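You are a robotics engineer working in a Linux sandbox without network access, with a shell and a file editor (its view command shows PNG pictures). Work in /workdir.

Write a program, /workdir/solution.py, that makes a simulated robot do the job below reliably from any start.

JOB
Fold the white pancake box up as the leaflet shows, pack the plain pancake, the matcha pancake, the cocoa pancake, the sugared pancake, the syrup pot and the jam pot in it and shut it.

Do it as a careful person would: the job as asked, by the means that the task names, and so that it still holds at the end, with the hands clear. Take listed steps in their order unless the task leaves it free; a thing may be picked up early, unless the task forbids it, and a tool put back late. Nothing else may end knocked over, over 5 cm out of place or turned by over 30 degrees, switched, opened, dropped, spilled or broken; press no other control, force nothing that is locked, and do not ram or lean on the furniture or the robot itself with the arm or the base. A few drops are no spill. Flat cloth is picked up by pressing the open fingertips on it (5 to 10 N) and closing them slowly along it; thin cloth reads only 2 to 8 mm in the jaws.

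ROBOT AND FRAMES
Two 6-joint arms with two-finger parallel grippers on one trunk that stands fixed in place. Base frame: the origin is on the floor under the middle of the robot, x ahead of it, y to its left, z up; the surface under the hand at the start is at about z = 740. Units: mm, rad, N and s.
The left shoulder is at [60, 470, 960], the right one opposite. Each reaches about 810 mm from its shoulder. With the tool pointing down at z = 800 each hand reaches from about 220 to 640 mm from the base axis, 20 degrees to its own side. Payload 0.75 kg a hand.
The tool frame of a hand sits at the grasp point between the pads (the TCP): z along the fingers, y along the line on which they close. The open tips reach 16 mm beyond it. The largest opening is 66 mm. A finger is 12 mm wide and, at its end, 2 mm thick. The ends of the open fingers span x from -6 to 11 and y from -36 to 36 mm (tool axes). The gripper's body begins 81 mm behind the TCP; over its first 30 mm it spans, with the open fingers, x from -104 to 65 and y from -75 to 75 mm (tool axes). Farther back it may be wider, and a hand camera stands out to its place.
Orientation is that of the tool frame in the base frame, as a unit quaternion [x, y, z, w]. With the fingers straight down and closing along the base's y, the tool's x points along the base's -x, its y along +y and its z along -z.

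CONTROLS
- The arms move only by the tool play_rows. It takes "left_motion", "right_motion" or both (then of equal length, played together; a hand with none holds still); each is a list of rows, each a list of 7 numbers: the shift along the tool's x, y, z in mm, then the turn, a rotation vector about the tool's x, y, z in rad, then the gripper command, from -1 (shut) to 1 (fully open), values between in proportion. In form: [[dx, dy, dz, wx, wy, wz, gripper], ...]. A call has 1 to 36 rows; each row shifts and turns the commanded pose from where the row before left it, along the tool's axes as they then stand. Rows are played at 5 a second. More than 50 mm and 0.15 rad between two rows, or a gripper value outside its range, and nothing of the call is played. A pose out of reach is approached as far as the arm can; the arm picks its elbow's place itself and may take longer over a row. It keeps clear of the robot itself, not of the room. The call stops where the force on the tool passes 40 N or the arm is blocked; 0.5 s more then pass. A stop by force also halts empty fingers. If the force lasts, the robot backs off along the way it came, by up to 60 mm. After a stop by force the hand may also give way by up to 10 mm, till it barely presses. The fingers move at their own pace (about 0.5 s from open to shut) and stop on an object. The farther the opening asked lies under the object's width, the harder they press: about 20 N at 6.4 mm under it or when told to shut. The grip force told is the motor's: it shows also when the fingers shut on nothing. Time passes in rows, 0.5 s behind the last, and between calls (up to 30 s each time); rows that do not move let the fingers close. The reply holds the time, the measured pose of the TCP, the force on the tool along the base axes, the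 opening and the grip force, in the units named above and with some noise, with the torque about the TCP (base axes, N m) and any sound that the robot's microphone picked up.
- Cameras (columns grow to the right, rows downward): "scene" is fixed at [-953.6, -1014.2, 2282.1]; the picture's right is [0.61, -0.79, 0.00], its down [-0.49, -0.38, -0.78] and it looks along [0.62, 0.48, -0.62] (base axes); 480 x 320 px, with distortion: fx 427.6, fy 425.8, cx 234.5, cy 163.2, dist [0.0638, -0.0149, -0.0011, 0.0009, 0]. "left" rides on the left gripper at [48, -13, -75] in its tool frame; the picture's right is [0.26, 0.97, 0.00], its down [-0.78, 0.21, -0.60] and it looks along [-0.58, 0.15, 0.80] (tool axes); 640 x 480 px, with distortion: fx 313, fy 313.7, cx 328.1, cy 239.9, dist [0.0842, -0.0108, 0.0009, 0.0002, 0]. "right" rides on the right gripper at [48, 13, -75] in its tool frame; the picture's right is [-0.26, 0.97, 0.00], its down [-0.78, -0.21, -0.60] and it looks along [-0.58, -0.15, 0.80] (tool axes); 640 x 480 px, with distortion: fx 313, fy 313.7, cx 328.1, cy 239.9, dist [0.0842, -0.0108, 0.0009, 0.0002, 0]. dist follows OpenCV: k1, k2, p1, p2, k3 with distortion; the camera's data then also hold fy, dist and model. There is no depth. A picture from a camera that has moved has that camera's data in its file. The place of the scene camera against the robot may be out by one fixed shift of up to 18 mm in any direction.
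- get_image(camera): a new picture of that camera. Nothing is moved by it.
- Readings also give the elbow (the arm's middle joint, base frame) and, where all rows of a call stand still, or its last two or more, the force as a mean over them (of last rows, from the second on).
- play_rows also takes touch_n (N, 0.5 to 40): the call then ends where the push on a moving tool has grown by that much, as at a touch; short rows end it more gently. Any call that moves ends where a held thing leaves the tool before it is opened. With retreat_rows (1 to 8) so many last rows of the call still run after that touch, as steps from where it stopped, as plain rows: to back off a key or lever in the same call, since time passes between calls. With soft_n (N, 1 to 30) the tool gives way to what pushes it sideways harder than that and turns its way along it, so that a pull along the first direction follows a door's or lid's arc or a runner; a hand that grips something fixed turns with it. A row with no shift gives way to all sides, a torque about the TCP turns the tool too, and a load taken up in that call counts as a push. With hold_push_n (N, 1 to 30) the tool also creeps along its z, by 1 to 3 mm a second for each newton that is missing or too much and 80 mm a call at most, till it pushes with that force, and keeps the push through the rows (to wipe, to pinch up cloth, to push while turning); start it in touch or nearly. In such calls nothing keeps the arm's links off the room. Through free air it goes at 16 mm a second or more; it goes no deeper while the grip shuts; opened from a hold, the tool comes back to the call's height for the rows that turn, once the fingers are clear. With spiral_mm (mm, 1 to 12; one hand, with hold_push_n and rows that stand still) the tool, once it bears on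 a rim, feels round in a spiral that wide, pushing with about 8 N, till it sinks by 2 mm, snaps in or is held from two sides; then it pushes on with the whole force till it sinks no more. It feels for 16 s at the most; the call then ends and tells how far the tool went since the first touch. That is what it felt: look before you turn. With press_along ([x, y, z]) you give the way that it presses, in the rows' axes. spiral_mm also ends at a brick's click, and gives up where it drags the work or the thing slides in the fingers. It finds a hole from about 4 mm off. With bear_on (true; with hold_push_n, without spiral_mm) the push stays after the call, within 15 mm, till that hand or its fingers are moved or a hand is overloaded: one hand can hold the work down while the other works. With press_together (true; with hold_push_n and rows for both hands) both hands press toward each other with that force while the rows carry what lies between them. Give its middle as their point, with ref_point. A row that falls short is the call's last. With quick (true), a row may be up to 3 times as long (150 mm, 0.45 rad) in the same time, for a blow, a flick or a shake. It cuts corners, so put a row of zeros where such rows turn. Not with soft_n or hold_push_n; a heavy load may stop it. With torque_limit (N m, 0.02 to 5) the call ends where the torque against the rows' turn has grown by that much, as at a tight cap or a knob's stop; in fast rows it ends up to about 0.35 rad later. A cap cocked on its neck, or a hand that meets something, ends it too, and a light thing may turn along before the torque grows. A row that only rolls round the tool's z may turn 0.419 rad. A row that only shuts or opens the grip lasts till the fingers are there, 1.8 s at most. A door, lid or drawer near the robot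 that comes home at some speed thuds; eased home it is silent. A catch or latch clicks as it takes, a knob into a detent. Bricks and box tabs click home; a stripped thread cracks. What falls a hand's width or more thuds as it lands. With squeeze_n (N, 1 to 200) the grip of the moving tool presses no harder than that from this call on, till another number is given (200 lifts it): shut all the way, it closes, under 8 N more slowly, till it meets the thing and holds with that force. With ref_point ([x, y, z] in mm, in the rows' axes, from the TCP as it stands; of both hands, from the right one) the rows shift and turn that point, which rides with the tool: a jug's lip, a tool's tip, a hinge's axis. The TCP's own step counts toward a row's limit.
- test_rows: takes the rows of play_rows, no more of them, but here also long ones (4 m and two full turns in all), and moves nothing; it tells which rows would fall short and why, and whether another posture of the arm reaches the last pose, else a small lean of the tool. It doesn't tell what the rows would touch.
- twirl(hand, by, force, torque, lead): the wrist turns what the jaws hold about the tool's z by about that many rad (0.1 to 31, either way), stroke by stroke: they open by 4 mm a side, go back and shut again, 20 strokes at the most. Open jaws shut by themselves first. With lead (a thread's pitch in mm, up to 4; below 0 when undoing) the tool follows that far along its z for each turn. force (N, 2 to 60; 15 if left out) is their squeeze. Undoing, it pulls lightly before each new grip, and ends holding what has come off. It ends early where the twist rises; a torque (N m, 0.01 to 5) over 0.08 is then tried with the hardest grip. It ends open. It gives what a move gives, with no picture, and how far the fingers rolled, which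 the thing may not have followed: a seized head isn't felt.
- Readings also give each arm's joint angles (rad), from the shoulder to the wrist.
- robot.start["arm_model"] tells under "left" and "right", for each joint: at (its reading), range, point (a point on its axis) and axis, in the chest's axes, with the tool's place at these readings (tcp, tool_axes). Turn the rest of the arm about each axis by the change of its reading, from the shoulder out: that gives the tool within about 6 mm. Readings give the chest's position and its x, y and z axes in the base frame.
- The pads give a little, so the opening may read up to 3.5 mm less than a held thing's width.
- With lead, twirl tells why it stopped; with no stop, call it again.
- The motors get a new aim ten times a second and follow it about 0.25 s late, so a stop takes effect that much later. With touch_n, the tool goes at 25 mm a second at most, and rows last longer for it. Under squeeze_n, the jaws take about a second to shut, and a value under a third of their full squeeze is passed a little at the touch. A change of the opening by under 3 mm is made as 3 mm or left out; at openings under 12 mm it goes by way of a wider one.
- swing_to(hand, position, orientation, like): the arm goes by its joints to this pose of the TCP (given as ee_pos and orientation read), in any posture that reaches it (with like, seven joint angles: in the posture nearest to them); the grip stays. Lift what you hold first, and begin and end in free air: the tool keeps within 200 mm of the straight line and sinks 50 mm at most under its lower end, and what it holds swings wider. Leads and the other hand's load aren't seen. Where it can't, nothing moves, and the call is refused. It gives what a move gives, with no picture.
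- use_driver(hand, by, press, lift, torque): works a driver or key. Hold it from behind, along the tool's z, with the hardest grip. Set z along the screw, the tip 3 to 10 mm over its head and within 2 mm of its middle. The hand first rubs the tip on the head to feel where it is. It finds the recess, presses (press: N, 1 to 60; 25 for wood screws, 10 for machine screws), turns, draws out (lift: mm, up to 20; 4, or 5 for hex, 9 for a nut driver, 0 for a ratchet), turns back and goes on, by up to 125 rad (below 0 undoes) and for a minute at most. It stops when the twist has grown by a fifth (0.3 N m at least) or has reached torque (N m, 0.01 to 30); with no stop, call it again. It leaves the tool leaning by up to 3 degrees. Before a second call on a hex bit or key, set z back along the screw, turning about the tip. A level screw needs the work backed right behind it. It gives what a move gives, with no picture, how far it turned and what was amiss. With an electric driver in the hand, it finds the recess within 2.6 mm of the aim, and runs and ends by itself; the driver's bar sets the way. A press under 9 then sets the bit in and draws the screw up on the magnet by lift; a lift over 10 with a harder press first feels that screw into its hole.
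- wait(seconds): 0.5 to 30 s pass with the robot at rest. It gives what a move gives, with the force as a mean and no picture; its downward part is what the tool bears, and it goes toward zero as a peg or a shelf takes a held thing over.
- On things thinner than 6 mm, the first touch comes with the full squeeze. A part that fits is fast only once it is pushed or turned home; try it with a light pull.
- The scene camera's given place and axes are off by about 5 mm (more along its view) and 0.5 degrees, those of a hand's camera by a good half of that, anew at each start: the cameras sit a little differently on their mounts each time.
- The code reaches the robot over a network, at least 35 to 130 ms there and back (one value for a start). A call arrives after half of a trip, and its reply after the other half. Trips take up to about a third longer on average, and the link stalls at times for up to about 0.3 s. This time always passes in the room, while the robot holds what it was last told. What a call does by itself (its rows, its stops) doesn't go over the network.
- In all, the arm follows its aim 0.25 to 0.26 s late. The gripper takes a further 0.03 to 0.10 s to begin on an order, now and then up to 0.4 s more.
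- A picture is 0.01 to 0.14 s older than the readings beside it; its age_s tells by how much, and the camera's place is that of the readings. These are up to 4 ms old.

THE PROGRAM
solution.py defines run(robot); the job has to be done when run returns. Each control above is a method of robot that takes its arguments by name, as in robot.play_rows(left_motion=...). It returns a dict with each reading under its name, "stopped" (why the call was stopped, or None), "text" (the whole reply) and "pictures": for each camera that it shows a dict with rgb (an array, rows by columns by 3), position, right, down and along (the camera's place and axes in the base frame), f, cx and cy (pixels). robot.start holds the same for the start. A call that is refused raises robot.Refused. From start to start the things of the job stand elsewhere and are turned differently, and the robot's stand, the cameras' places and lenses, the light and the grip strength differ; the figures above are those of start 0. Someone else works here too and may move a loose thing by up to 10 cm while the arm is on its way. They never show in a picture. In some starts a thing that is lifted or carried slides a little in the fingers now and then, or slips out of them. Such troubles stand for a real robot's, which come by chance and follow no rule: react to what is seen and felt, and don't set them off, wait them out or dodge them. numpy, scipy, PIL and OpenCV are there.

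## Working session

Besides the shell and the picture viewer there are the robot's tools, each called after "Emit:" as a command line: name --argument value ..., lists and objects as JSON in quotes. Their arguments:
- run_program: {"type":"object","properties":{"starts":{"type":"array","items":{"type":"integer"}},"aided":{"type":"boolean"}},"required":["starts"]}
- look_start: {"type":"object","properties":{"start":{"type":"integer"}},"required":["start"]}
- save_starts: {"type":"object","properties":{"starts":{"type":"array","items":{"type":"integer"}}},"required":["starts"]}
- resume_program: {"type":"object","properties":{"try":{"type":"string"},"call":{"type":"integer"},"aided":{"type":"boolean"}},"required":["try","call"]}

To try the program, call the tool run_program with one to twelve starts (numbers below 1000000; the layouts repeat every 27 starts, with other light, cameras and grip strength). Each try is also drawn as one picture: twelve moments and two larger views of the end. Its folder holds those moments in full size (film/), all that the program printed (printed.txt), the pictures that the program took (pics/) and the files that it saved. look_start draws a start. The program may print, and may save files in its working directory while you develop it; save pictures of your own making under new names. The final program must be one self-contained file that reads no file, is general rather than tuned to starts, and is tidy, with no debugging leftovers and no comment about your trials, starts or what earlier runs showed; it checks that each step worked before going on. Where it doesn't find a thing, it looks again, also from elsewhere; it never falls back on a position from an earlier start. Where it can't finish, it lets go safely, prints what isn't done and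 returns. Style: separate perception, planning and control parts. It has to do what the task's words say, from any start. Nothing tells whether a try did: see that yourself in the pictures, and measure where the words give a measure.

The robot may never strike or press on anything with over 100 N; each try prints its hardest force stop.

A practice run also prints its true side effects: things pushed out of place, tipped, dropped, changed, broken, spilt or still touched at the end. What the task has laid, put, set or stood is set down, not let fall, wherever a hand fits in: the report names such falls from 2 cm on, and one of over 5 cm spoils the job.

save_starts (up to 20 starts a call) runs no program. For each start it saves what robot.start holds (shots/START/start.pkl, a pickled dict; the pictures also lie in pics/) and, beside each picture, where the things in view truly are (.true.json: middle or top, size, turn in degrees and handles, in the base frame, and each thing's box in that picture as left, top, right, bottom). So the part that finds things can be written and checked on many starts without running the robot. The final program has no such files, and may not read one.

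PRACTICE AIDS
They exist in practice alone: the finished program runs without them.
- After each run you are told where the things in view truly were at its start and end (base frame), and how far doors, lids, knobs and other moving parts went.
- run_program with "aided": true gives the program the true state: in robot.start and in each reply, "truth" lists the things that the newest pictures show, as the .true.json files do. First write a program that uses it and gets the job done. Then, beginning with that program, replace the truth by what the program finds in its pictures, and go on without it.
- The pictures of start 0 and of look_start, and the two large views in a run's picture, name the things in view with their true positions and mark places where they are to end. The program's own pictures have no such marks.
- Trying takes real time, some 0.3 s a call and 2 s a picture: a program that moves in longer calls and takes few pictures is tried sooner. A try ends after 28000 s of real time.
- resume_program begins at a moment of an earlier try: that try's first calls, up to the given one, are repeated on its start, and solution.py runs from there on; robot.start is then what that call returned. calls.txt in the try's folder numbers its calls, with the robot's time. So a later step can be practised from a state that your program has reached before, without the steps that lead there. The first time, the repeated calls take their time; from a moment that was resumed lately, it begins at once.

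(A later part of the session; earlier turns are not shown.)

Emit:
resume_program --try "040_start5" --call 82 --aided true

```text
start 5: the program ran to its end; ended at 395 s after 30 calls; force stops 0; side effects: pancake box roll is still touched; picture: runs/043_start5/film.png
truly, at the start (base frame, mm): white pancake box middle [424.0, -85.0, 741.0], turned -174.0 degrees; plain pancake middle [354.0, 323.0, 756.0], turned 93.0 degrees; white pancake box inside top [424.0, -87.0, 743.0], turned -174.0 degrees; matcha pancake middle [358.0, 237.0, 756.0], turned 173.0 degrees; cocoa pancake middle [444.0, 327.0, 756.0], turned -107.0 degrees; sugared pancake middle [448.0, 242.0, 756.0], turned -27.0 degrees; syrup pot middle [533.0, 332.0, 756.0], turned -87.0 degrees; jam pot middle [538.0, 246.0, 756.0], turned -87.0 degrees; steel tray middle [448.0, 285.0, 746.0], turned -87.0 degrees; white pancake box right front ear middle [286.0, 8.0, 741.0], turned to -0.0 degrees (shut 90.0, open 0.0); white pancake box right side middle [297.0, -99.0, 741.0], turned to 0.0 degrees (shut 90.0, open 0.0); white pancake box front wall middle [413.0, 22.0, 741.0], turned to -0.0 degrees (shut 90.0, open 0.0); white pancake box wall top middle [410.0, 52.0, 741.0], turned to -0.0 degrees (shut 90.0, open 0.0); white pancake box inner wall middle [407.0, 81.0, 741.0], turned to -0.0 degrees (shut 90.0, open 0.0); white pancake box right back ear middle [308.0, -206.0, 741.0], turned to 0.0 degrees (shut 90.0, open 0.0); white pancake box back wall middle [436.0, -193.0, 741.0], turned to -0.0 degrees (shut 90.0, open 0.0)
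truly, at the end (base frame, mm): white pancake box middle [362.0, -14.0, 741.0], turned -180.0 degrees; white pancake box inside top [362.0, -16.0, 743.0], turned -180.0 degrees; matcha pancake middle [358.0, 237.0, 756.0], turned 173.0 degrees; cocoa pancake middle [444.0, 327.0, 756.0], turned -107.0 degrees; sugared pancake middle [448.0, 242.0, 756.0], turned -27.0 degrees; syrup pot middle [533.0, 332.0, 756.0], turned -87.0 degrees; jam pot middle [538.0, 246.0, 756.0], turned -87.0 degrees; white pancake box wall top middle [361.0, 63.0, 794.0], turned to 90.6 degrees (shut 90.0, open 0.0); white pancake box front wall middle [361.0, 67.0, 768.0], turned to 90.5 degrees (shut 90.0, open 0.0); white pancake box inner wall middle [361.0, 60.0, 768.0], turned to 88.7 degrees (shut 90.0, open 0.0); white pancake box lid flap middle [363.0, -260.0, 870.0], turned to -56.2 degrees (shut 90.0, open 0.0); white pancake box left front ear middle [433.0, 64.0, 768.0], turned to 90.6 degrees (shut 90.0, open 0.0); white pancake box right side middle [260.0, -15.0, 768.0], turned to 89.4 degrees (shut 90.0, open 0.0); white pancake box lid middle [363.0, -194.0, 808.0], turned to 49.2 degrees (shut 90.0, open 0.0); white pancake box left side middle [463.0, -14.0, 768.0], turned to 89.4 degrees (shut 90.0, open 0.0); white pancake box right back ear middle [290.0, -95.0, 768.0], turned to 87.2 degrees (shut 90.0, open 0.0)
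truly, parts that move: white pancake box right front ear turns from 90 (shut) to 0 (open) degrees: -0 at the start, -0 to 90.5 on the way, 90.5 at the end; white pancake box right side turns from 90 (shut) to 0 (open) degrees: 0 at the start, 0 to 89.4 on the way, 89.4 at the end; white pancake box front wall turns from 90 (shut) to 0 (open) degrees: -0 at the start, -0 to 90.6 on the way, 90.5 at the end; white pancake box wall top turns from 90 (shut) to 0 (open) degrees: -0 at the start, -0 to 91 on the way, 90.6 at the end; white pancake box inner wall turns from 90 (shut) to 0 (open) degrees: -0 at the start, -0 to 99 on the way, 88.7 at the end; white pancake box right back ear turns from 90 (shut) to 0 (open) degrees: 0 at the start, 0 to 87.3 on the way, 87.2 at the end; white pancake box back wall turns from 90 (shut) to 0 (open) degrees: -0 at the start, -1.4 to 6.6 on the way, 6.6 at the end; white pancake box left back ear turns from 90 (shut) to 0 (open) degrees: 89.1 at the start, 89 to 89.1 on the way, 89 at the end
```

```bash
cd /workdir; Q=1 dev/lg 4 420 12
```

```text
/workdir/runs/043_start5
 r [14 -38 6] e [-0 -1.1 0.4] F [3 3 16] w0 [397 -130 2] 
 ! heard: click, click
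hold l [-30 76 57] e [-1.4 1 -0.4] F [0 -2 26] w0 [396 -130 2] tilt 1 back -1 
CKPT seat 324.4 call 88
land r [-0 -324 7] e [-0.2 0.7 2.3] F [-5 -1 10] w39 [396 -129 2] tilt 1 back -1? 
touch r [-0 -317 9] e [0.7 3.3 0.7] F [-2 -9 0] w41 [396 -128 2] back -1? 
swing r [1 -232 174] e [-0.5 3 -0.8] F [7 -5 8] w40 [395 -127 2] back -1? lid 54 flap 5 
off r [1 -326 174] e [-2.1 -0.4 -0.1] F [1 -0 0] w40 [395 -127 2] back -1? lid 16 flap 1 
CKPT lid 343.4 call 94
grip l [0 78 32] e [-1.9 -0.3 0.6] F [-3 5 0] w8 [395 -127 2] lid 16? flap 1 
moved l [-1 78 32] e [-1 -0.8 -0.1] F [2 -4 0] w8 [361 -20 0] lid 16? flap 1? 
free l [-1 78 95] e [-1 -0.7 -1.5] F [1 -4 -0] w40 [361 -20 0] lid 16? flap 1 
CKPT shifted 356.1 call 99
hold l [-30 76 57] e [-1.3 3.1 -0.4] F [4 -2 22] w0 [361 -20 0] tilt 1 back -1 lid 16? flap 1 
under r [-1 -260 39] e [5.5 -2.4 2.5] F [2 -2 -0] w40 [362 -14 0] back -1? lid 40 flap -129 
up r [-1 13 176] e [1.5 -0.3 -0.9] F [-2 0 -0] w40 [362 -14 0] back -1? lid 121 flap -40 
back r [-1 -173 168] e [-1.7 -0.5 -2] F [0 1 -2] w40 [362 -14 0] back 7 lid 59 flap -56 
CKPT back 394.6 call 109
GIVEUP back
```

```bash
cd /workdir; ls; ls src dev; cat solution.py; cat dev/x.py; cat dev/lg
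```

```text
ckpt
dev
pics
runs
shots
solution.py
src
start0
dev:
__pycache__
base.py
cal0.py
cal1.py
cal2.py
cal3.py
ctl.py
fit0.py
fr0.py
fr1.py
last.sh
lay.py
lg
mont.py
plot.py
reach.py
t1.py
vis.py
x.py

src:
00_geometry.py
10_calib.py
30_control.py
40_plan.py
50_job.py
import sys; sys.path.insert(0,'/workdir/dev')
from x import *
def placed(j,rig,spy):
    j.drag((390,-130,0),{'left':(0,60),'right':(0,-200)}); rep(rig,'left','drag')
def sides(j,rig,spy):
    j.hold('left',(0,35),pointing(-85,35,95)); rep(rig,'left','hold')
    j.fold_side(-1); j.fold_side(1)
def backears(j,rig,spy):
    if min(spy.box.folds[n] for n in('near side','far side'))<50: raise GiveUp('side')
    j.hold('left',(0,55),pointing(-85,35,95))
    for e in ('far back ear','near back ear'): j.fold_ear('right',e,152)
def ears(j,rig,spy):
    if spy.box.folds['near back ear']<50: raise GiveUp('ear')
    rig.move(left=j.rise('left')+[way(j.box,(0,120,CLEAR),pointing(-90,35,90))])
    j.hold('right',(15,-45),pointing(90,35,-90)); rep(rig,'right','hold')
    for s,e in ((1,'far front ear'),(-1,'near front ear')): j.fold_ear('left',e,152); j.right_side('left',s)
def front(j,rig,spy): j.raise_front()
def roll(j,rig,spy):
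    if spy.box.folds['front']<25: raise GiveUp('front')
    j.roll_front()
def seat(j,rig,spy):
    rig.anchor('left'); rig.swing('right',rig.arms['right'].command); rep(rig,'right'); j.seat_tabs()
def lid(j,rig,spy): j.pry_lid()
def shifted(j,rig,spy): j.shift((360,-20,0))
def back(j,rig,spy): j.raise_back(); j.go('right',[way(j.box,(0,-300,130),pointing(90,35,180))]); spy.get_image(camera='scene')
def wings(j,rig,spy):
    if spy.box.folds['back']<35: raise GiveUp('back')
    j.fold_wing(1); j.fold_wing(-1)
def flap(j,rig,spy): j.fold_flap()
def run(robot): stages(robot,[placed,sides,backears,ears,front,roll,seat,lid,shifted,back,wings,flap])
"""dev harness: loads src, logs, checkpoints"""
import glob,sys,pickle,os,traceback
for _f in sorted(glob.glob('/workdir/src/*.py')): exec(compile(open(_f).read(),_f,'exec'))
np.set_printoptions(precision=1,suppress=True,linewidth=200)
def _e(o,e,b): return np.r_[np.radians(o),e[:3],np.radians(e[3:]),b[:3],np.radians(b[3:])]
ERR5={'left':_e([-0.18,0.67,0.15,0.75,-0.81,-0.53],[-2.39,0.68,4.08,0.13,0.03,-0.04],[-2.28,-1.26,1.,-0.02,-0.67,-0.02]),'right':_e([0.31,0.26,0.41,-1.01,-2.91,1.48],[1.43,0.36,-3.91,-0.25,-0.14,-0.03],[-7.15,0.62,0.86,-0.09,-0.44,0.03])}
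def myname(n):
    n=n.replace('white pancake box ','').replace('right','near').replace('left','far').replace('lid wing','wing').replace('lid flap','flap').replace('wall top','top').replace(' wall','')
    return n
def ab(n): return ''.join(w[0] for w in n.split()) if ' ' in n else n
class Spy:
    """wraps the robot: keeps the truth and logs remarks"""
    def __init__(s,robot):
        s.r=robot; s.start=robot.start; s.Refused=robot.Refused; s.box=Box((0,0,0)); s.things={}; s.tilt=0; s.short=0; s.time=robot.start.get('time_s',0); s.see(robot.start); s.fresh=set()
    def see(s,x):
        s.fresh=set()
        for t in x.get('truth') or []:
            s.things[t['name']]=t
            if t['name']=='white pancake box': s.box.place=vec(*t['centre'][:2],(t['yaw']+360)%360-180); s.tilt=t.get('tilt',0)
            elif 'now' in t: s.box.folds[myname(t['name'])]=t['now']; s.fresh.add(myname(t['name']))
    def __getattr__(s,k):
        def f(**kw):
            x=getattr(s.r,k)(**kw); s.see(x); s.time=x.get('time_s',s.time)
            extra=[l for l in x['text'].split('\n') if not l.startswith(('left_','right_','chest','time_s','truth','stops so far')) and 'joints allow' not in l]
            if k!='get_image' and (extra or x['stopped']): print('   !',' / '.join(extra).replace('out of reach, approached as far as the arm can','')[:200])
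            if 'out of reach' in x['text']: s.short+=1
            if s.short>2: s.short=-99; raise GiveUp('short')
            return x
        return f
    def state(s): return f"{s.box.place.round().astype(int)}"+(f" tilt {s.tilt}" if s.tilt else '')+' '+' '.join(f"{ab(n)} {v:.0f}"+'?'*(n not in s.fresh) for n,v in s.box.folds.items() if abs(v)>0.9 and (n in s.fresh or n in('lid','flap','back')))
_cmds=Arm.commands
def _checked(self,path):
    q=np.degrees([self.joints_for(w.pose) for w in path])
    if q[:,4].min()<12 or abs(q[:,3]).max()>130 or q[:,1].max()>78 or abs(q[:,5]).max()>165 or q[:,4].max()>120: print('   ~',self.hand,'j2 %.0f j4 %.0f j5 %.0f..%.0f j6 %.0f'%(q[:,1].max(),abs(q[:,3]).max(),q[:,4].min(),q[:,4].max(),abs(q[:,5]).max()))
    return _cmds(self,path)
Arm.commands=_checked
def begin(robot):
    sys.stdout=open('log.txt','w',buffering=1); spy=Spy(robot); rig=Rig(spy)
    for h in HANDS: rig.arms[h].error=ERR5[h]; rig.arms[h].goal=rig.arms[h].goal._replace(pose=rig.arms[h].tip)
    return spy,rig
def key(r): return '/workdir/ckpt/%.1f_%s.pkl'%(r['time_s'],'_'.join('%.0f'%x for x in [*r['left_ee_pos'],*r['right_ee_pos']]))
def ckpt(rig,name,extra=None):
    rig.take(rig.robot.wait(seconds=0.5)); pickle.dump((rig.arms,rig.robot.box,name,extra),open(key(rig.reply),'wb')); print('CKPT',name,'%.1f'%rig.reply['time_s'])
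def restore(rig):
    if rig.reply['time_s']<0.1:
        for h in HANDS: rig.anchor(h)
        return None,None
    num=lambda f:np.array(os.path.basename(f)[:-4].split('_'),float)*[10,1,1,1,1,1,1]
    f=min(sorted(glob.glob('/workdir/ckpt/*.pkl'),key=os.path.getmtime)[::-1],key=lambda f:np.linalg.norm(num(f)-num(key(rig.reply))))
    rig.arms,rig.robot.box,name,extra=pickle.load(open(f,'rb')); rig.robot.see(rig.reply); return name,extra
def rep(rig,h,tag=''):
    a=rig.arms[h]; B=inverse(rig.robot.box.pose); g=carry(B,a.goal.pose[:3,3])
    print(tag,h[0],g.round(),'e',carry(B,a.tip[:3,3])-g,'F',(B[:3,:3]@a.force).round(),'w%.0f'%a.width,rig.robot.state())

def finish(spy,cams=('left','right','scene')):
    for c in cams: spy.get_image(camera=c)
def stages(robot,body):
    spy,rig=begin(robot); at,_=restore(rig); j=Job(rig,spy.box); j.note=lambda h,t:rep(rig,h,t); j.pic=lambda *c:finish(spy,c)
    names=[f.__name__ for f in body]
    try:
        for f in body[names.index(at)+1 if at in names else 0:]: f(j,rig,spy); ckpt(rig,f.__name__)
    except GiveUp as e: print('GIVEUP',e)
    finish(spy)
#!/bin/sh
cd $(sh /workdir/dev/last.sh); pwd
python3 - <<'P'
import re,os
c={l.split()[1]:l.split()[0] for l in open('calls.txt') if 'wait' in l}
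for l in open('log.txt'):
    l=l.rstrip()
    if l.startswith('CKPT'): l+=' call '+c.get(l.split()[-1],'?')
    if os.environ.get("Q"): l=re.sub(r"([nf][bf]e|[nf]s|front|top|inner) -?[0-9]+ *","",l)
    print(re.sub(r'\. ',' ',re.sub(r' +',' ',l)).replace('[ ','[').replace('.]',']').replace(' ]',']')[:260])
P
tail -4 printed.txt | cut -c1-300
python3 /workdir/dev/mont.py ${1:-3} ${2:-480} $(ls pics/*.png | grep -v /000_ | sort -V | tail -${3:-6}) 2>/dev/null
```

```bash
cd /workdir; cat src/00_geometry.py src/10_calib.py src/30_control.py
```

```text
"""Fold the pancake box, pack four pancakes and two pots in it and shut it.

Parts: geometry and models, perception, control, planning, the job.
Lengths are in mm and forces in N; angles are in degrees, except the arms' joints (rad).
"""
import re
from collections import namedtuple

import cv2
import numpy as np
from scipy.spatial.transform import Rotation

# ======================================================================================
# Geometry and models
# ======================================================================================

TABLE = 740.0
HANDS = ("left", "right")


class GiveUp(Exception):
    """A step could not be done."""


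def vec(*values):
    return np.array(values, float)


def unit(v):
    return v / np.linalg.norm(v, axis=-1, keepdims=True)


def sind(a):
    return np.sin(np.radians(a))


def cosd(a):
    return np.cos(np.radians(a))


def rot(rotvec):
    return cv2.Rodrigues(np.asarray(rotvec, float))[0]


def rotvec_of(matrix):
    return Rotation.from_matrix(matrix).as_rotvec()


def frame(rotation=np.eye(3), origin=(0, 0, 0)):
    T = np.eye(4)
    T[:3, :3], T[:3, 3] = rotation, origin
    return T


def inverse(T):
    return frame(T[:3, :3].T, -T[:3, :3].T @ T[:3, 3])


def carry(T, points):
    return np.asarray(points, float) @ T[:3, :3].T + T[:3, 3]


def blend(A, B, t):
    turn = rot(t * rotvec_of(A[:3, :3].T @ B[:3, :3]))
    return frame(A[:3, :3] @ turn, A[:3, 3] + t * (B[:3, 3] - A[:3, 3]))


def apart(A, B):
    """Distance (mm) and angle (rad) between two frames."""
    return np.linalg.norm(B[:3, 3] - A[:3, 3]), np.linalg.norm(rotvec_of(A[:3, :3].T @ B[:3, :3]))


def on_table(x, y, yaw):
    return frame(rot([0, 0, np.radians(yaw)]), (x, y, TABLE))


def pointing(heading, tilt, camera):
    """Tool axes: fingers tilted from straight down toward `heading`, camera on the side `camera`."""
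    down = rot([0, 0, np.radians(camera)]) @ np.diag([1.0, -1.0, -1.0])
    return rot(np.radians(tilt) * vec(sind(heading), -cosd(heading), 0)) @ down


SHOULDER = {"left": vec(60, 470, 960), "right": vec(60, -470, 960)}
UPPER_ARM, FOREARM, WRIST_TO_TCP = 305.9, 300.0, 200.0
TIP = frame(origin=(3.4, 0, 16))  # midway between the fingertips, in the tool frame


def forward(hand, q):
    """The tool frame and its Jacobian at the joint angles q."""
    links = [np.eye(3)]
    for angle, axis in zip(q, (2, 1, 1, 2, 1, 2)):
        links.append(links[-1] @ rot(angle * np.eye(3)[axis]))
    elbow = SHOULDER[hand] + UPPER_ARM * links[2][:, 2]
    wrist = elbow + FOREARM * links[3][:, 2]
    tcp = wrist + WRIST_TO_TCP * links[6][:, 2]
    axes = np.array([link[:, k] for link, k in zip(links[1:], (2, 1, 1, 2, 1, 2))])
    pivots = np.array([SHOULDER[hand], SHOULDER[hand], elbow, wrist, wrist, wrist])
    return frame(links[6], tcp), np.c_[np.cross(axes, tcp - pivots), axes].T


def backward(hand, T):
    """Joint angles that give the tool frame T, or stretch toward it."""
    wrist = T[:3, 3] - WRIST_TO_TCP * T[:3, 2] - SHOULDER[hand]
    elbow = np.arccos(np.clip((wrist @ wrist - UPPER_ARM**2 - FOREARM**2) / (2 * UPPER_ARM * FOREARM), -1, 1))
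    waist = np.arctan2(wrist[1], wrist[0])
    shoulder = np.arctan2(np.hypot(*wrist[:2]), wrist[2]) - np.arctan2(
        FOREARM * np.sin(elbow), UPPER_ARM + FOREARM * np.cos(elbow))
    M = (rot([0, 0, waist]) @ rot([0, shoulder + elbow, 0])).T @ T[:3, :3]
    return vec(waist, shoulder, elbow, np.arctan2(M[1, 2], M[0, 2]),
               np.arccos(np.clip(M[2, 2], -1, 1)), np.arctan2(M[2, 1], -M[2, 0]))


# The blank in its own frame: u across, v from the lid to the front wall, z up from the table.
CARD = 3.0
Panel = namedtuple("Panel", "parent hinge outward outline")


def mirrored(half):
    return half + [(-u, v) for u, v in reversed(half)]


def make_panels():
    panels = {
        "base": Panel(None, (0, 0), (0, 1), mirrored([(101.5, 81.5), (101.5, -81.5)])),
        "front": Panel("base", (0, 81.5), (0, 1), mirrored([(103.2, 135.7), (103.2, 87), (101.5, 81.5)])),
        "top": Panel("front", (0, 134.6), (0, 1), mirrored([(99.1, 141.4), (99.1, 134.6)])),
        "inner": Panel("top", (0, 141.4), (0, 1), mirrored(
            [(38.6, 192.6), (40.3, 195.7), (71.9, 195.7), (73.6, 192.6), (96, 192.6), (99.1, 141.4)])),
        "back": Panel("base", (0, -81.5), (0, -1), mirrored([(101.6, -81.5), (101.6, -135.5)])),
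        "lid": Panel("back", (0, -134.6), (0, -1), mirrored([(98, -134.6), (98, -288.6)])),
        "flap": Panel("lid", (0, -287.6), (0, -1), mirrored([(92.8, -287.6), (81, -332.9)])),
    }
    paired = {
        "side": Panel("base", (101.5, 0), (1, 0), [(101.5, 79.1), (154.6, 79.1), (154.6, -79.1), (101.5, -79.1)]),
        "front ear": Panel("side", (129, 78.3), (0, 1),
                           [(104.8, 78.3), (104.8, 138.4), (143, 138.4), (153, 118.5), (153, 78.3)]),
        "back ear": Panel("side", (129, -78.3), (0, -1),
                          [(153, -78.3), (153, -118.5), (143, -138.4), (104.8, -138.4), (104.8, -78.3)]),
        "wing": Panel("lid", (97, -227), (1, 0),
                      [(97, -141), (106.2, -142.8), (115.2, -148.6), (124.3, -158.6), (133.4, -172.8),
                       (142.3, -190.2), (142.3, -263.8), (97, -281.4)]),
    }
    for which, s in (("near ", -1), ("far ", 1)):
        for name, (parent, hinge, outward, outline) in paired.items():
            panels[which + name] = Panel(which + parent if parent == "side" else parent,
                                         (s * hinge[0], hinge[1]), (s * outward[0], outward[1]),
                                         [(s * u, v) for u, v in outline][::s])
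    return panels


PANELS = make_panels()
SLOTS = [[(s * 37.8, 72.8), (s * 74.5, 72.8), (s * 74.5, 77.4), (s * 37.8, 77.4)][::s] for s in (-1, 1)]


class Box:
    """Where the box lies (x, y, yaw) and how far each of its creases is folded."""

    def __init__(self, place, folds=None):
        self.place = np.array(place, float)
        self.folds = dict(folds or dict.fromkeys(PANELS, 0.0))

    @property
    def pose(self):
        return on_table(*self.place)

    def folded(self, changes):
        return Box(self.place, {**self.folds, **changes})

    def panel(self, name):
        """The frame that takes points of the flat blank to their place on this panel (box frame)."""
        parent, hinge, outward, _ = PANELS[name]
        if parent is None:
            return np.eye(4)
        pivot = vec(*hinge, CARD / 2)
        turn = rot(np.radians(self.folds[name]) * vec(outward[1], -outward[0], 0))
        return self.panel(parent) @ frame(turn, pivot - turn @ pivot)


def mount(hand, error):
    """How the arm's foot truly sits, against where it is said to."""
    turn = rot(error[15:18])
    return frame(turn, SHOULDER[hand] - turn @ SHOULDER[hand] + error[12:15])


def true_tool(hand, q, error):
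    """`error` holds six joint offsets, then shift and turn of the camera and of the arm's foot."""
    return mount(hand, error) @ forward(hand, q + error[:6])[0]


# ======================================================================================
# Control
# ======================================================================================

# A way point: fingertip frame, opening, and the force that the fingertips are to exert.
Way = namedtuple("Way", "pose grip force", defaults=(None, np.zeros(3)))

JOINT_STIFFNESS = vec(90, 260, 250, 60, 160, 30)  # N m / rad
OPEN = 66.0


class Arm:
    """One soft arm: what it was told, where it is, and how far its command has to lead."""

    def __init__(self, hand, reply):
        self.hand = hand
        self.error = np.zeros(18)
        self.read(reply)
        self.command = self.reading
        self.heading = np.zeros(6)
        self.trim = np.zeros(3)
        self.goal = Way(self.tip, min(self.width, OPEN))

    def read(self, reply):
        turn = Rotation.from_quat(reply[self.hand + "_orientation"]).as_matrix()
        self.reading = frame(turn, reply[self.hand + "_ee_pos"])
        self.joints = backward(self.hand, self.reading)
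        self.width = reply[self.hand + "_gripper_width"]
        self.force = vec(*reply[self.hand + "_contact_force"])

    @property
    def tip(self):
        return true_tool(self.hand, self.joints, self.error) @ TIP

    def joints_for(self, tip):
        return backward(self.hand, inverse(mount(self.hand, self.error)) @ tip @ inverse(TIP)) - self.error[:6]

    def lead(self, q, force):
        """The command that gets the joints to q against sag and friction, exerting `force`."""
        lever = 306 * np.sin(q[1]) + 200 * np.sin(q[1] + q[2])
        T, jacobian = forward(self.hand, q)
        friction = vec(3, 8 + 0.035 * lever, 8, 3.5, 3.5, 0)
        sag = vec(0, -3 - 0.054 * lever, -5, 0.048 * jacobian[2, 3], 0.027 * jacobian[2, 4] - 1, 0)
        push = jacobian[:3].T @ force / JOINT_STIFFNESS
        twist = jacobian @ (self.heading * friction + sag + push) / 1000
        return frame(rot(twist[3:]) @ T[:3, :3], T[:3, 3] + twist[:3] + self.trim)

    def commands(self, path):
        """(command, opening) for each point of a dense path, and two more to come to rest."""
        out, before = [], self.joints_for(self.goal.pose)
        for way in path:
            q = self.joints_for(way.pose)
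            self.heading = np.clip(self.heading + (q - before) / 0.001, -1, 1)
            out.append((self.lead(q, way.force), way.grip))
            before = q
        self.goal, self.heading = path[-1], np.zeros(6)
        return out + [out[-1], (self.lead(before, self.goal.force), self.goal.grip)]

    def densify(self, ways, step):
        path, last = [], self.goal
        for way in ways:
            way = way._replace(grip=last.grip) if way.grip is None else way
            shift, turn = apart(last.pose, way.pose)
            rolls = [self.joints_for(end.pose)[5] for end in (last, way)]
            if turn > 0.5:
                turn = max(turn, abs(rolls[1] - rolls[0]))
            count = int(max(shift / step, turn / min(0.13, step / 110), np.linalg.norm(way.force - last.force) / 7)) + 1
            for t in np.arange(1, count + 1) / count:
                pose = blend(last.pose, way.pose, t)
                if turn > 0.5:  # the wrist has to roll the way round that its stops allow
                    fingers = unit(last.pose[:3, 2] + t * (way.pose[:3, 2] - last.pose[:3, 2]))
                    pose[:3, :3] = Rotation.align_vectors([fingers], [pose[:3, 2]])[0].as_matrix() @ pose[:3, :3]
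                    pose = pose @ frame(rot([0, 0, rolls[0] + t * (rolls[1] - rolls[0]) - self.joints_for(pose)[5]]))
                path.append(Way(pose, way.grip, last.force + t * (way.force - last.force)))
            last = way
        return path

    def row_to(self, command, grip):
        step = inverse(self.command) @ command
        self.command = command
        return [*map(float, step[:3, 3]), *map(float, rotvec_of(step[:3, :3])),
                float(np.clip(2 * grip / OPEN - 1, -1, 1))]


class Rig:
    """Both arms and the link to the robot."""

    def __init__(self, robot):
        self.robot = robot
        self.reply = robot.start
        self.arms = {hand: Arm(hand, robot.start) for hand in HANDS}
        self.heard = ""

    def take(self, reply):
        self.reply = reply
        self.heard += reply["text"]
        for arm in self.arms.values():
            arm.read(reply)

    def move(self, step=20, squeeze=None, carrying=False, **ways):
        """Take the named hands through their way points, `step` mm a row. False if stopped."""
        paths = {hand: self.arms[hand].densify(points, step) for hand, points in ways.items()}
        plans = {hand: self.arms[hand].commands(path) for hand, path in paths.items()}
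        ticks, last = [], {hand: self.arms[hand].command for hand in plans}
        for i in range(max(map(len, plans.values()))):
            aims = {hand: plan[min(i, len(plan) - 1)] for hand, plan in plans.items()}
            parts = 1 + max(int(max(np.divide(apart(last[hand], aims[hand][0]), (48, 0.145)))) for hand in aims)
            ticks += [{hand: (blend(last[hand], aim, (k + 1) / parts), grip) for hand, (aim, grip) in aims.items()}
                      for k in range(parts)]
            last = {hand: aim for hand, (aim, _) in aims.items()}
        if not self.play(ticks, {} if squeeze is None else {"squeeze_n": squeeze}, carrying):
            return False
        for arm in map(self.arms.get, plans):
            if arm.goal.pose[2, 3] > TABLE + 90 and not arm.goal.force.any():
                arm.trim += 0.2 * np.clip((arm.goal.pose - arm.tip)[:3, 3], -3, 3)
        return True

    def play(self, ticks, options, carrying):
        """Play commands, 36 a call. Card that gives way between the jaws ends a call, but not the move."""
        while ticks:
            hands = list(ticks[0])
            motions = {hand + "_motion": [self.arms[hand].row_to(*tick[hand]) for tick in ticks[:36]] for hand in hands}
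            self.take(self.robot.play_rows(**motions, **options))
            stop, short = self.reply["stopped"], "out of reach" in self.reply["text"]
            if not stop and not short:
                ticks = ticks[36:]
                continue
            harmless = not short and not carrying and "left the tool" in stop
            row = re.search(r"row (\d+)", stop or "")
            done = min(len(ticks), int(row.group(1)) if row else 36)
            for hand in hands:
                if harmless:
                    self.swing(hand, ticks[done - 1][hand][0])
                else:
                    self.anchor(hand)
            for hand in set(HANDS) - set(hands) if stop else ():  # a stop resets both arms' commands
                self.swing(hand, self.arms[hand].command)
            if not harmless:
                return False
            ticks = ticks[done:]
        return True

    def swing(self, hand, command):
        for _ in range(3):
            self.take(self.robot.swing_to(hand=hand, position=command[:3, 3].tolist(),
                                          orientation=Rotation.from_matrix(command[:3, :3]).as_quat().tolist(),
                                          like=self.reply[hand + "_joint angles"]))
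            if not self.reply["stopped"]:
                self.arms[hand].command = command
                return
        raise GiveUp(f"the {hand} arm is held up")

    def anchor(self, hand):
        """Give the arm an absolute command where it is, so that the rows start from a known one."""
        arm = self.arms[hand]
        self.swing(hand, arm.lead(arm.joints, np.zeros(3)))
        arm.goal = Way(arm.tip, arm.goal.grip)

    def settle(self, hand, within=1.2, tries=2):
        """Work off what is left between a free hand and its goal."""
        arm = self.arms[hand]
        for _ in range(tries):
            if apart(arm.tip, arm.goal.pose)[0] < within:
                break
            missing = arm.joints_for(arm.goal.pose) - arm.joints
            arm.heading = np.clip(missing / 0.0015, -1, 1)
            self.move(**{hand: [arm.goal]})
```

```bash
cd /workdir; cat src/40_plan.py src/50_job.py
```

```text
# ======================================================================================
# Planning: way points in the box's frame
# ======================================================================================

UP = vec(0, 0, 1)
CLEAR = 95.0  # fingertip height that clears the standing walls


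def way(box, point, axes, grip=None, force=(0, 0, 0)):
    return Way(box.pose @ frame(axes, point), grip, box.pose[:3, :3] @ np.asarray(force, float))


def raised(point, height):
    return vec(point[0], point[1], height)


def moved(ways, shift):
    return [w._replace(pose=frame(origin=shift) @ w.pose) for w in ways]


def tip_reach(axes, normal):
    """How far the shut fingertips stand out from their middle toward a face."""
    return 4.9 * abs(axes[:, 0] @ normal) + 2.0 * abs(axes[:, 1] @ normal)


def outer_pad(axes, inward, grip):
    """From the end of the pad that faces `inward` to midway between the fingertips."""
    across = axes[:, 1] * np.sign(axes[:, 1] @ inward)
    return across * grip / 2 + UP * tip_reach(axes, UP)


def sweep(box, count, folds):
    """The box in `count` even stages while the named creases go through the given angles."""
    return [box.folded({name: np.interp(t, np.linspace(0, 1, len(angles)), angles) for name, angles in folds.items()})
            for t in np.linspace(0, 1, count)]


def plan_pry(stages, panel, edge, axes, push, lift, grip=OPEN):
    """Set a pad on the table against a flat panel's cut edge and swing the edge up by friction."""
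    box, inward = stages[0], -vec(*PANELS[panel].outward, 0)
    offset = outer_pad(axes, inward, grip)
    start = vec(*edge, 0) + offset
    reach = [way(box, start - 8 * inward + UP * z, axes, grip) for z in (CLEAR, 10)]
    land = way(box, start - 8 * inward - 2.5 * UP, axes, grip, -4 * UP)
    touch = [way(box, start - 8 * inward, axes, grip, -1 * UP),
             way(box, start, axes, grip, 4 * inward - 2.5 * UP),
             way(box, start, axes, grip, push * inward - 3 * UP)]
    swing = []
    for i, stage in enumerate(stages):
        T = stage.panel(panel)
        force = T[:3, :3] @ (push * inward + lift * min(1, i / 3) * UP)
        swing.append(way(box, carry(T, (*edge, 0)) + offset, axes, grip, force))
    return reach, land, touch, swing


def plan_push(stages, panel, spot, axes, grips, load):
    """Swing a panel through its stages with one pad's end on its outer face."""
    inward = -vec(*PANELS[panel].outward, 0)
    ways = []
    for stage, grip in zip(stages, np.broadcast_to(grips, len(stages))):
        T = stage.panel(panel)
        point = carry(T, (*spot, 0))
        point[2] = max(point[2], 2.5)
        ways.append(way(stage, point + outer_pad(axes, inward, grip), axes, grip, load * T[:3, 2] * bool(ways)))
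    return ways


def plan_roll(box, u):
    """One fingertip leads the inner wall over and down; the other comes to hold the front wall."""
    heel = vec(u, 86, 14)
    ways = []
    rising = sweep(box, 11, {"front": (25, 90, 90), "top": (24, 38, 75), "inner": (0, 12, 22)})
    tucking = sweep(box, 5, {"front": (90, 90), "top": (80, 80), "inner": (25, 62)})
    for stage in rising + tucking:
        T = stage.panel("inner")
        lead = carry(T, (u, 180, 0))
        other = heel if stage in tucking else lead + 64 * vec(0, cosd(35), -sind(35))
        _, dv, dz = other - lead
        tilt = np.degrees(np.arctan2(-dz, dv))
        axes = pointing(-90, tilt, 180) @ rot([0, -np.radians(np.interp(tilt, (0, 35), (22, 0))), 0])
        push = 4 * T[:3, 2] * ((0, 0, 1) if stage in tucking else bool(ways))
        ways.append(way(box, (lead + other) / 2, axes, np.hypot(dv, dz), push))
    return ways[:len(rising)], ways[len(rising):]


def plan_ear(box, ear, angle):
    """The outer pad pushes the ear round low down, so that the side does not lean in and jam it."""
    s, t = np.sign(PANELS[ear].hinge)
    ways = []
    for a in np.linspace(-15, angle, 12):
        heading = -90 * t - s * t * np.interp(a, (40, 120), (8, -15 * (s > 0)))
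        axes = pointing(heading, 35 + 5 * t, 90 * t)
        T = box.folded({ear: a, PANELS[ear].parent: 88}).panel(ear)
        gap = tip_reach(axes, T[:3, 2]) + np.interp(a, (0, 90), (6, 0))
        ways.append(way(box, carry(T, (s * 113, t * 124, -gap)) + outer_pad(axes, vec(-s, 0, 0), 60), axes, 60))
    return ways


def plan_turn(stages, panel, tip, fingers, camera, depth):
    """Take a panel by its faces, `depth` in from where the fingers come, and lead it through its stages."""
    z = vec(cosd(fingers), sind(fingers), 0)
    x = camera * np.cross(UP, z)
    grasp = frame(np.c_[x, np.cross(z, x), z], (*tip, CARD / 2))
    poses = [stage.pose @ stage.panel(panel) @ grasp for stage in stages]
    return [pose @ frame(origin=(0, 0, -depth)) for pose in poses], poses


class Job:
    def __init__(self, rig, box):
        self.rig, self.box = rig, box

    def go(self, hand, ways, step=25):
        if not self.rig.move(step=step, **{hand: ways}):
            raise GiveUp("stopped")

    def rise(self, hand, height=CLEAR):
        """Take the load off and go straight up."""
        goal = self.rig.arms[hand].goal
        above = frame(goal.pose[:3, :3], raised(goal.pose[:3, 3], max(TABLE + height, goal.pose[2, 3])))
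        return [Way(goal.pose), Way(above)]

    def hold(self, hand, spot, axes, load=25, height=CARD):
        point = vec(*spot, height + tip_reach(axes, UP))
        self.go(hand, self.rise(hand) + [way(self.box, raised(point, CLEAR), axes, 0), way(self.box, point + 12 * UP, axes)])
        self.go(hand, [way(self.box, point, axes), way(self.box, point, axes, force=-load * UP)], 4)

    def brace(self, hand, force):
        """The holding hand's goal, pushing sideways with `force` (world axes)."""
        goal = self.rig.arms[hand].goal
        return goal._replace(force=raised(force, goal.force[2]))

    def drag(self, place, spots):
        axes = {"left": pointing(-75, 30, 105), "right": pointing(75, 10, -105)}
        for hand in HANDS:
            self.hold(hand, spots[hand], axes[hand], 7)
        ways = {}
        for hand in HANDS:
            goal = self.rig.arms[hand].goal
            end = on_table(*place) @ inverse(self.box.pose) @ goal.pose
            force = goal.force + 3.3 * unit(end[:3, 3] - goal.pose[:3, 3] + 1e-6)
            ways[hand] = [Way(blend(goal.pose, end, t), 0, force) for t in np.linspace(0, 1, 20)] + [Way(end, 0, goal.force)]
        self.rig.move(**ways)
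        self.rig.move(**{hand: self.rise(hand) for hand in HANDS})

    def pry(self, hand, holder, plan):
        reach, land, touch, swing = plan
        self.go(hand, self.rise(hand) + reach)
        self.go(hand, [land], 3); self.note(hand, 'land')
        felt = UP * np.clip((self.rig.arms[hand].tip - touch[0].pose)[2, 3], -3, 2)
        touch, swing = moved(touch, felt), moved(swing, felt)
        self.go(hand, touch, 3); self.note(hand, 'touch')
        self.rig.move(step=12, **{hand: swing, holder: [self.brace(holder, -0.7 * swing[0].force)]}); self.note(hand, 'swing')
        back = swing[-1].pose.copy()
        back[:2, 3] = reach[-1].pose[:2, 3]
        self.rig.move(**{hand: [Way(swing[-1].pose), Way(back)], holder: [self.brace(holder, np.zeros(3))]}); self.note(hand, 'off')

    def dwell(self, seconds):
        self.rig.take(self.rig.robot.wait(seconds=seconds))

    def fold_side(self, s):
        name = "near side" if s < 0 else "far side"
        axes = rot([np.radians(10), 0, 0]) @ pointing(90 + 90 * s, 8, 90 - 6 * s)
        plan = plan_pry(sweep(self.box, 9, {name: (0, 45)}), name, (s * 154.6, -20), axes, 11, 3.5)
        self.pry("right", "left", plan)
        ways = plan_push(sweep(self.box, 10, {name: (5, 147)}), name, (s * 145, -20), axes, np.interp(range(10), (3, 6), (OPEN, 28)), 4)
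        self.go("right", [plan[0][-1]] + ways, 10); self.dwell(20); self.note("right", 'over')
        self.go("right", [Way(w.pose) for w in ways[:2:-1]], 15); self.note("right", 'back')

    def fold_ear(self, hand, ear, angle):
        ways = plan_ear(self.box, ear, angle)
        above = frame(ways[0].pose[:3, :3], raised(ways[0].pose[:3, 3], TABLE + CLEAR))
        self.go(hand, self.rise(hand) + [Way(above, ways[0].grip), ways[0]])
        self.go(hand, ways, 12); self.dwell(12); self.note(hand, 'over')
        self.go(hand, ways[:3:-1], 15); self.note(hand, 'back')

    def right_side(self, hand, s):
        name = "near side" if s < 0 else "far side"
        axes = pointing(-95, 35, 90) if s < 0 else pointing(-70, 45, 110)
        ways = plan_push(sweep(self.box, 4, {name: (50, 82)}), name, (s * 144, 60), axes, 0, 1)
        above = frame(ways[0].pose[:3, :3], raised(ways[0].pose[:3, 3], TABLE + CLEAR))
        self.go(hand, self.rise(hand) + [Way(above, 0), ways[0]])
        self.go(hand, ways, 8); self.note(hand, 'righted')
        self.go(hand, ways[:1] + [Way(above)]); self.note(hand, 'back')

    def raise_front(self):
        plan = plan_pry(sweep(self.box, 9, {"top": (0, 20, 40, 60), "inner": (0, 14, 14, 14)}), "inner", (20, 192.6), pointing(-90, 25, 180), 8, 3, 28)
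        self.pry("left", "right", plan)
        stages = sweep(self.box, 10, {"front": np.linspace(0, 92, 10), "top": [5] + 9 * [40], "inner": [0] + 9 * [7]})
        ways = plan_push(stages, "inner", (20, 178), pointing(-90, 35, 180), 40, 2)
        self.go("left", [plan[0][-1]] + ways[:5], 10); self.note("left", "40")
        self.go("left", ways[5:], 10); self.note("left", "92"); self.pic("left")
        self.go("left", [Way(w.pose) for w in ways[:2:-1]] + [way(self.box, (20, 215, 60), pointing(-90, 35, 180))], 15); self.note("left", "back")

    def roll_front(self):
        rising, tucking = plan_roll(self.box, 0)
        self.go("left", rising[:6], 15); self.note("left", "up")
        self.go("left", rising[6:] + tucking, 10); self.note("left", "tuck")
        low = way(self.box, (0, 66, 8), pointing(0, 22, 180), 36)
        self.go("left", [low._replace(force=-5 * UP)] * 2 + [low], 6); self.note("left", "low")
        pinch = way(self.box, (0, 77, 8), pointing(0, 22, 180), 0)
        self.go("left", [pinch] * 3, 6); self.note("left", "pinch")
        self.dwell(5); self.note("left", "wait"); self.pic("left")
        self.go("left", [pinch._replace(force=12 * UP)]); self.note("left", "lift")
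        self.go("left", [pinch._replace(force=-20 * UP)]); self.note("left", "push")
        self.go("left", [pinch, low._replace(grip=66)] + [low._replace(grip=66)] * 2); self.note("left", "open")
        self.go("left", self.rise("left")); self.note("left", "free")

    def seat_tabs(self):
        self.go("right", self.rise("right") + [way(self.box, (0, -150, CLEAR), pointing(90, 25, -90))])
        self.hold_front()

    def shift(self, place):
        axes = pointing(0, 22, 180)
        self.go("left", self.rise("left") + [way(self.box, (0, 78, CLEAR), axes, 40), way(self.box, (0, 78, 32), axes)])
        self.go("left", [way(self.box, (0, 78, 32), axes, 0)]); self.note("left", "grip")
        there = Box(place)
        self.rig.move(step=15, left=[way(there, (0, 78, 32), axes)]); self.note("left", "moved")
        self.go("left", 2 * [way(there, (0, 78, 32), axes, 40)] + [way(there, (0, 78, CLEAR), axes)]); self.note("left", "free")

    def hold_front(self):
        self.hold("left", (-30, 76), pointing(-90, 40, 180), 27, 56); self.note("left", "hold")

    def pry_lid(self):
        axes = pointing(90, 25, 180)
        stages = sweep(self.box, 13, {"back": (0, 7, 5, 3, 0), "lid": (0, 12, 25, 40, 54), "flap": (0, 8, 8, 8, 8)})
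        plan = plan_pry(stages, "flap", (0, -332.9), axes, 9, 1, 40)
        self.pry("right", "left", plan)

    def raise_back(self):
        self.hold_front()
        stages = sweep(self.box, 10, {"back": np.linspace(0, 93, 10), "lid": [10] + 9 * [36]})
        ways = []
        for i, stage in enumerate(stages):
            ways += plan_push([stage], "lid", (0, -270), pointing(90, 45, 180), 40, 0)
        first = way(self.box, (0, -350, 30), pointing(90, 45, 180))
        self.go("right", [first, ways[0]]); self.note("right", "under")
        self.rig.move(step=20, right=ways, left=[self.brace("left", self.box.pose[:3, :3] @ (0, -4, 0))]); self.note("right", "up")
        self.dwell(15); self.pic("scene")
        self.rig.move(right=ways[:2:-1], left=[self.brace("left", np.zeros(3))]); self.note("right", "back")

    def turn(self, panel, tip, fingers, camera, folds, seconds):
        out, poses = plan_turn(sweep(self.box, 11, folds), panel, tip, fingers, camera, 60)
        goal = self.rig.arms["right"].goal.pose
        high = [Way(frame(T[:3, :3], raised(T[:3, 3], TABLE + 270)), 44) for T in (goal, out[0])]
        self.go("right", high + [Way(out[0]), Way(poses[0])]); self.note("right", "at")
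        self.go("right", 2 * [Way(poses[0], 0)]); self.note("right", "grip"); self.pic("right")
        self.go("right", [Way(pose) for pose in poses], 14); self.note("right", "over"); self.pic("scene")
        self.dwell(seconds)
        self.go("right", [Way(pose) for pose in poses[:5:-1]] + 2 * [Way(poses[6], 30)] + [Way(out[6])], 14); self.note("right", "out")

    def fold_wing(self, s):
        name = "near wing" if s < 0 else "far wing"
        self.turn(name, (s * 119, -244), 90 + s * 25, s, {name: (0, 155)}, 15)

    def fold_flap(self):
        back, lid = self.box.folds["back"], self.box.folds["lid"]
        self.turn("flap", (0, -303), 60, 1, {"flap": (0, 130), "back": (back, back - 12), "lid": (lid, lid - 8)}, 10)
```

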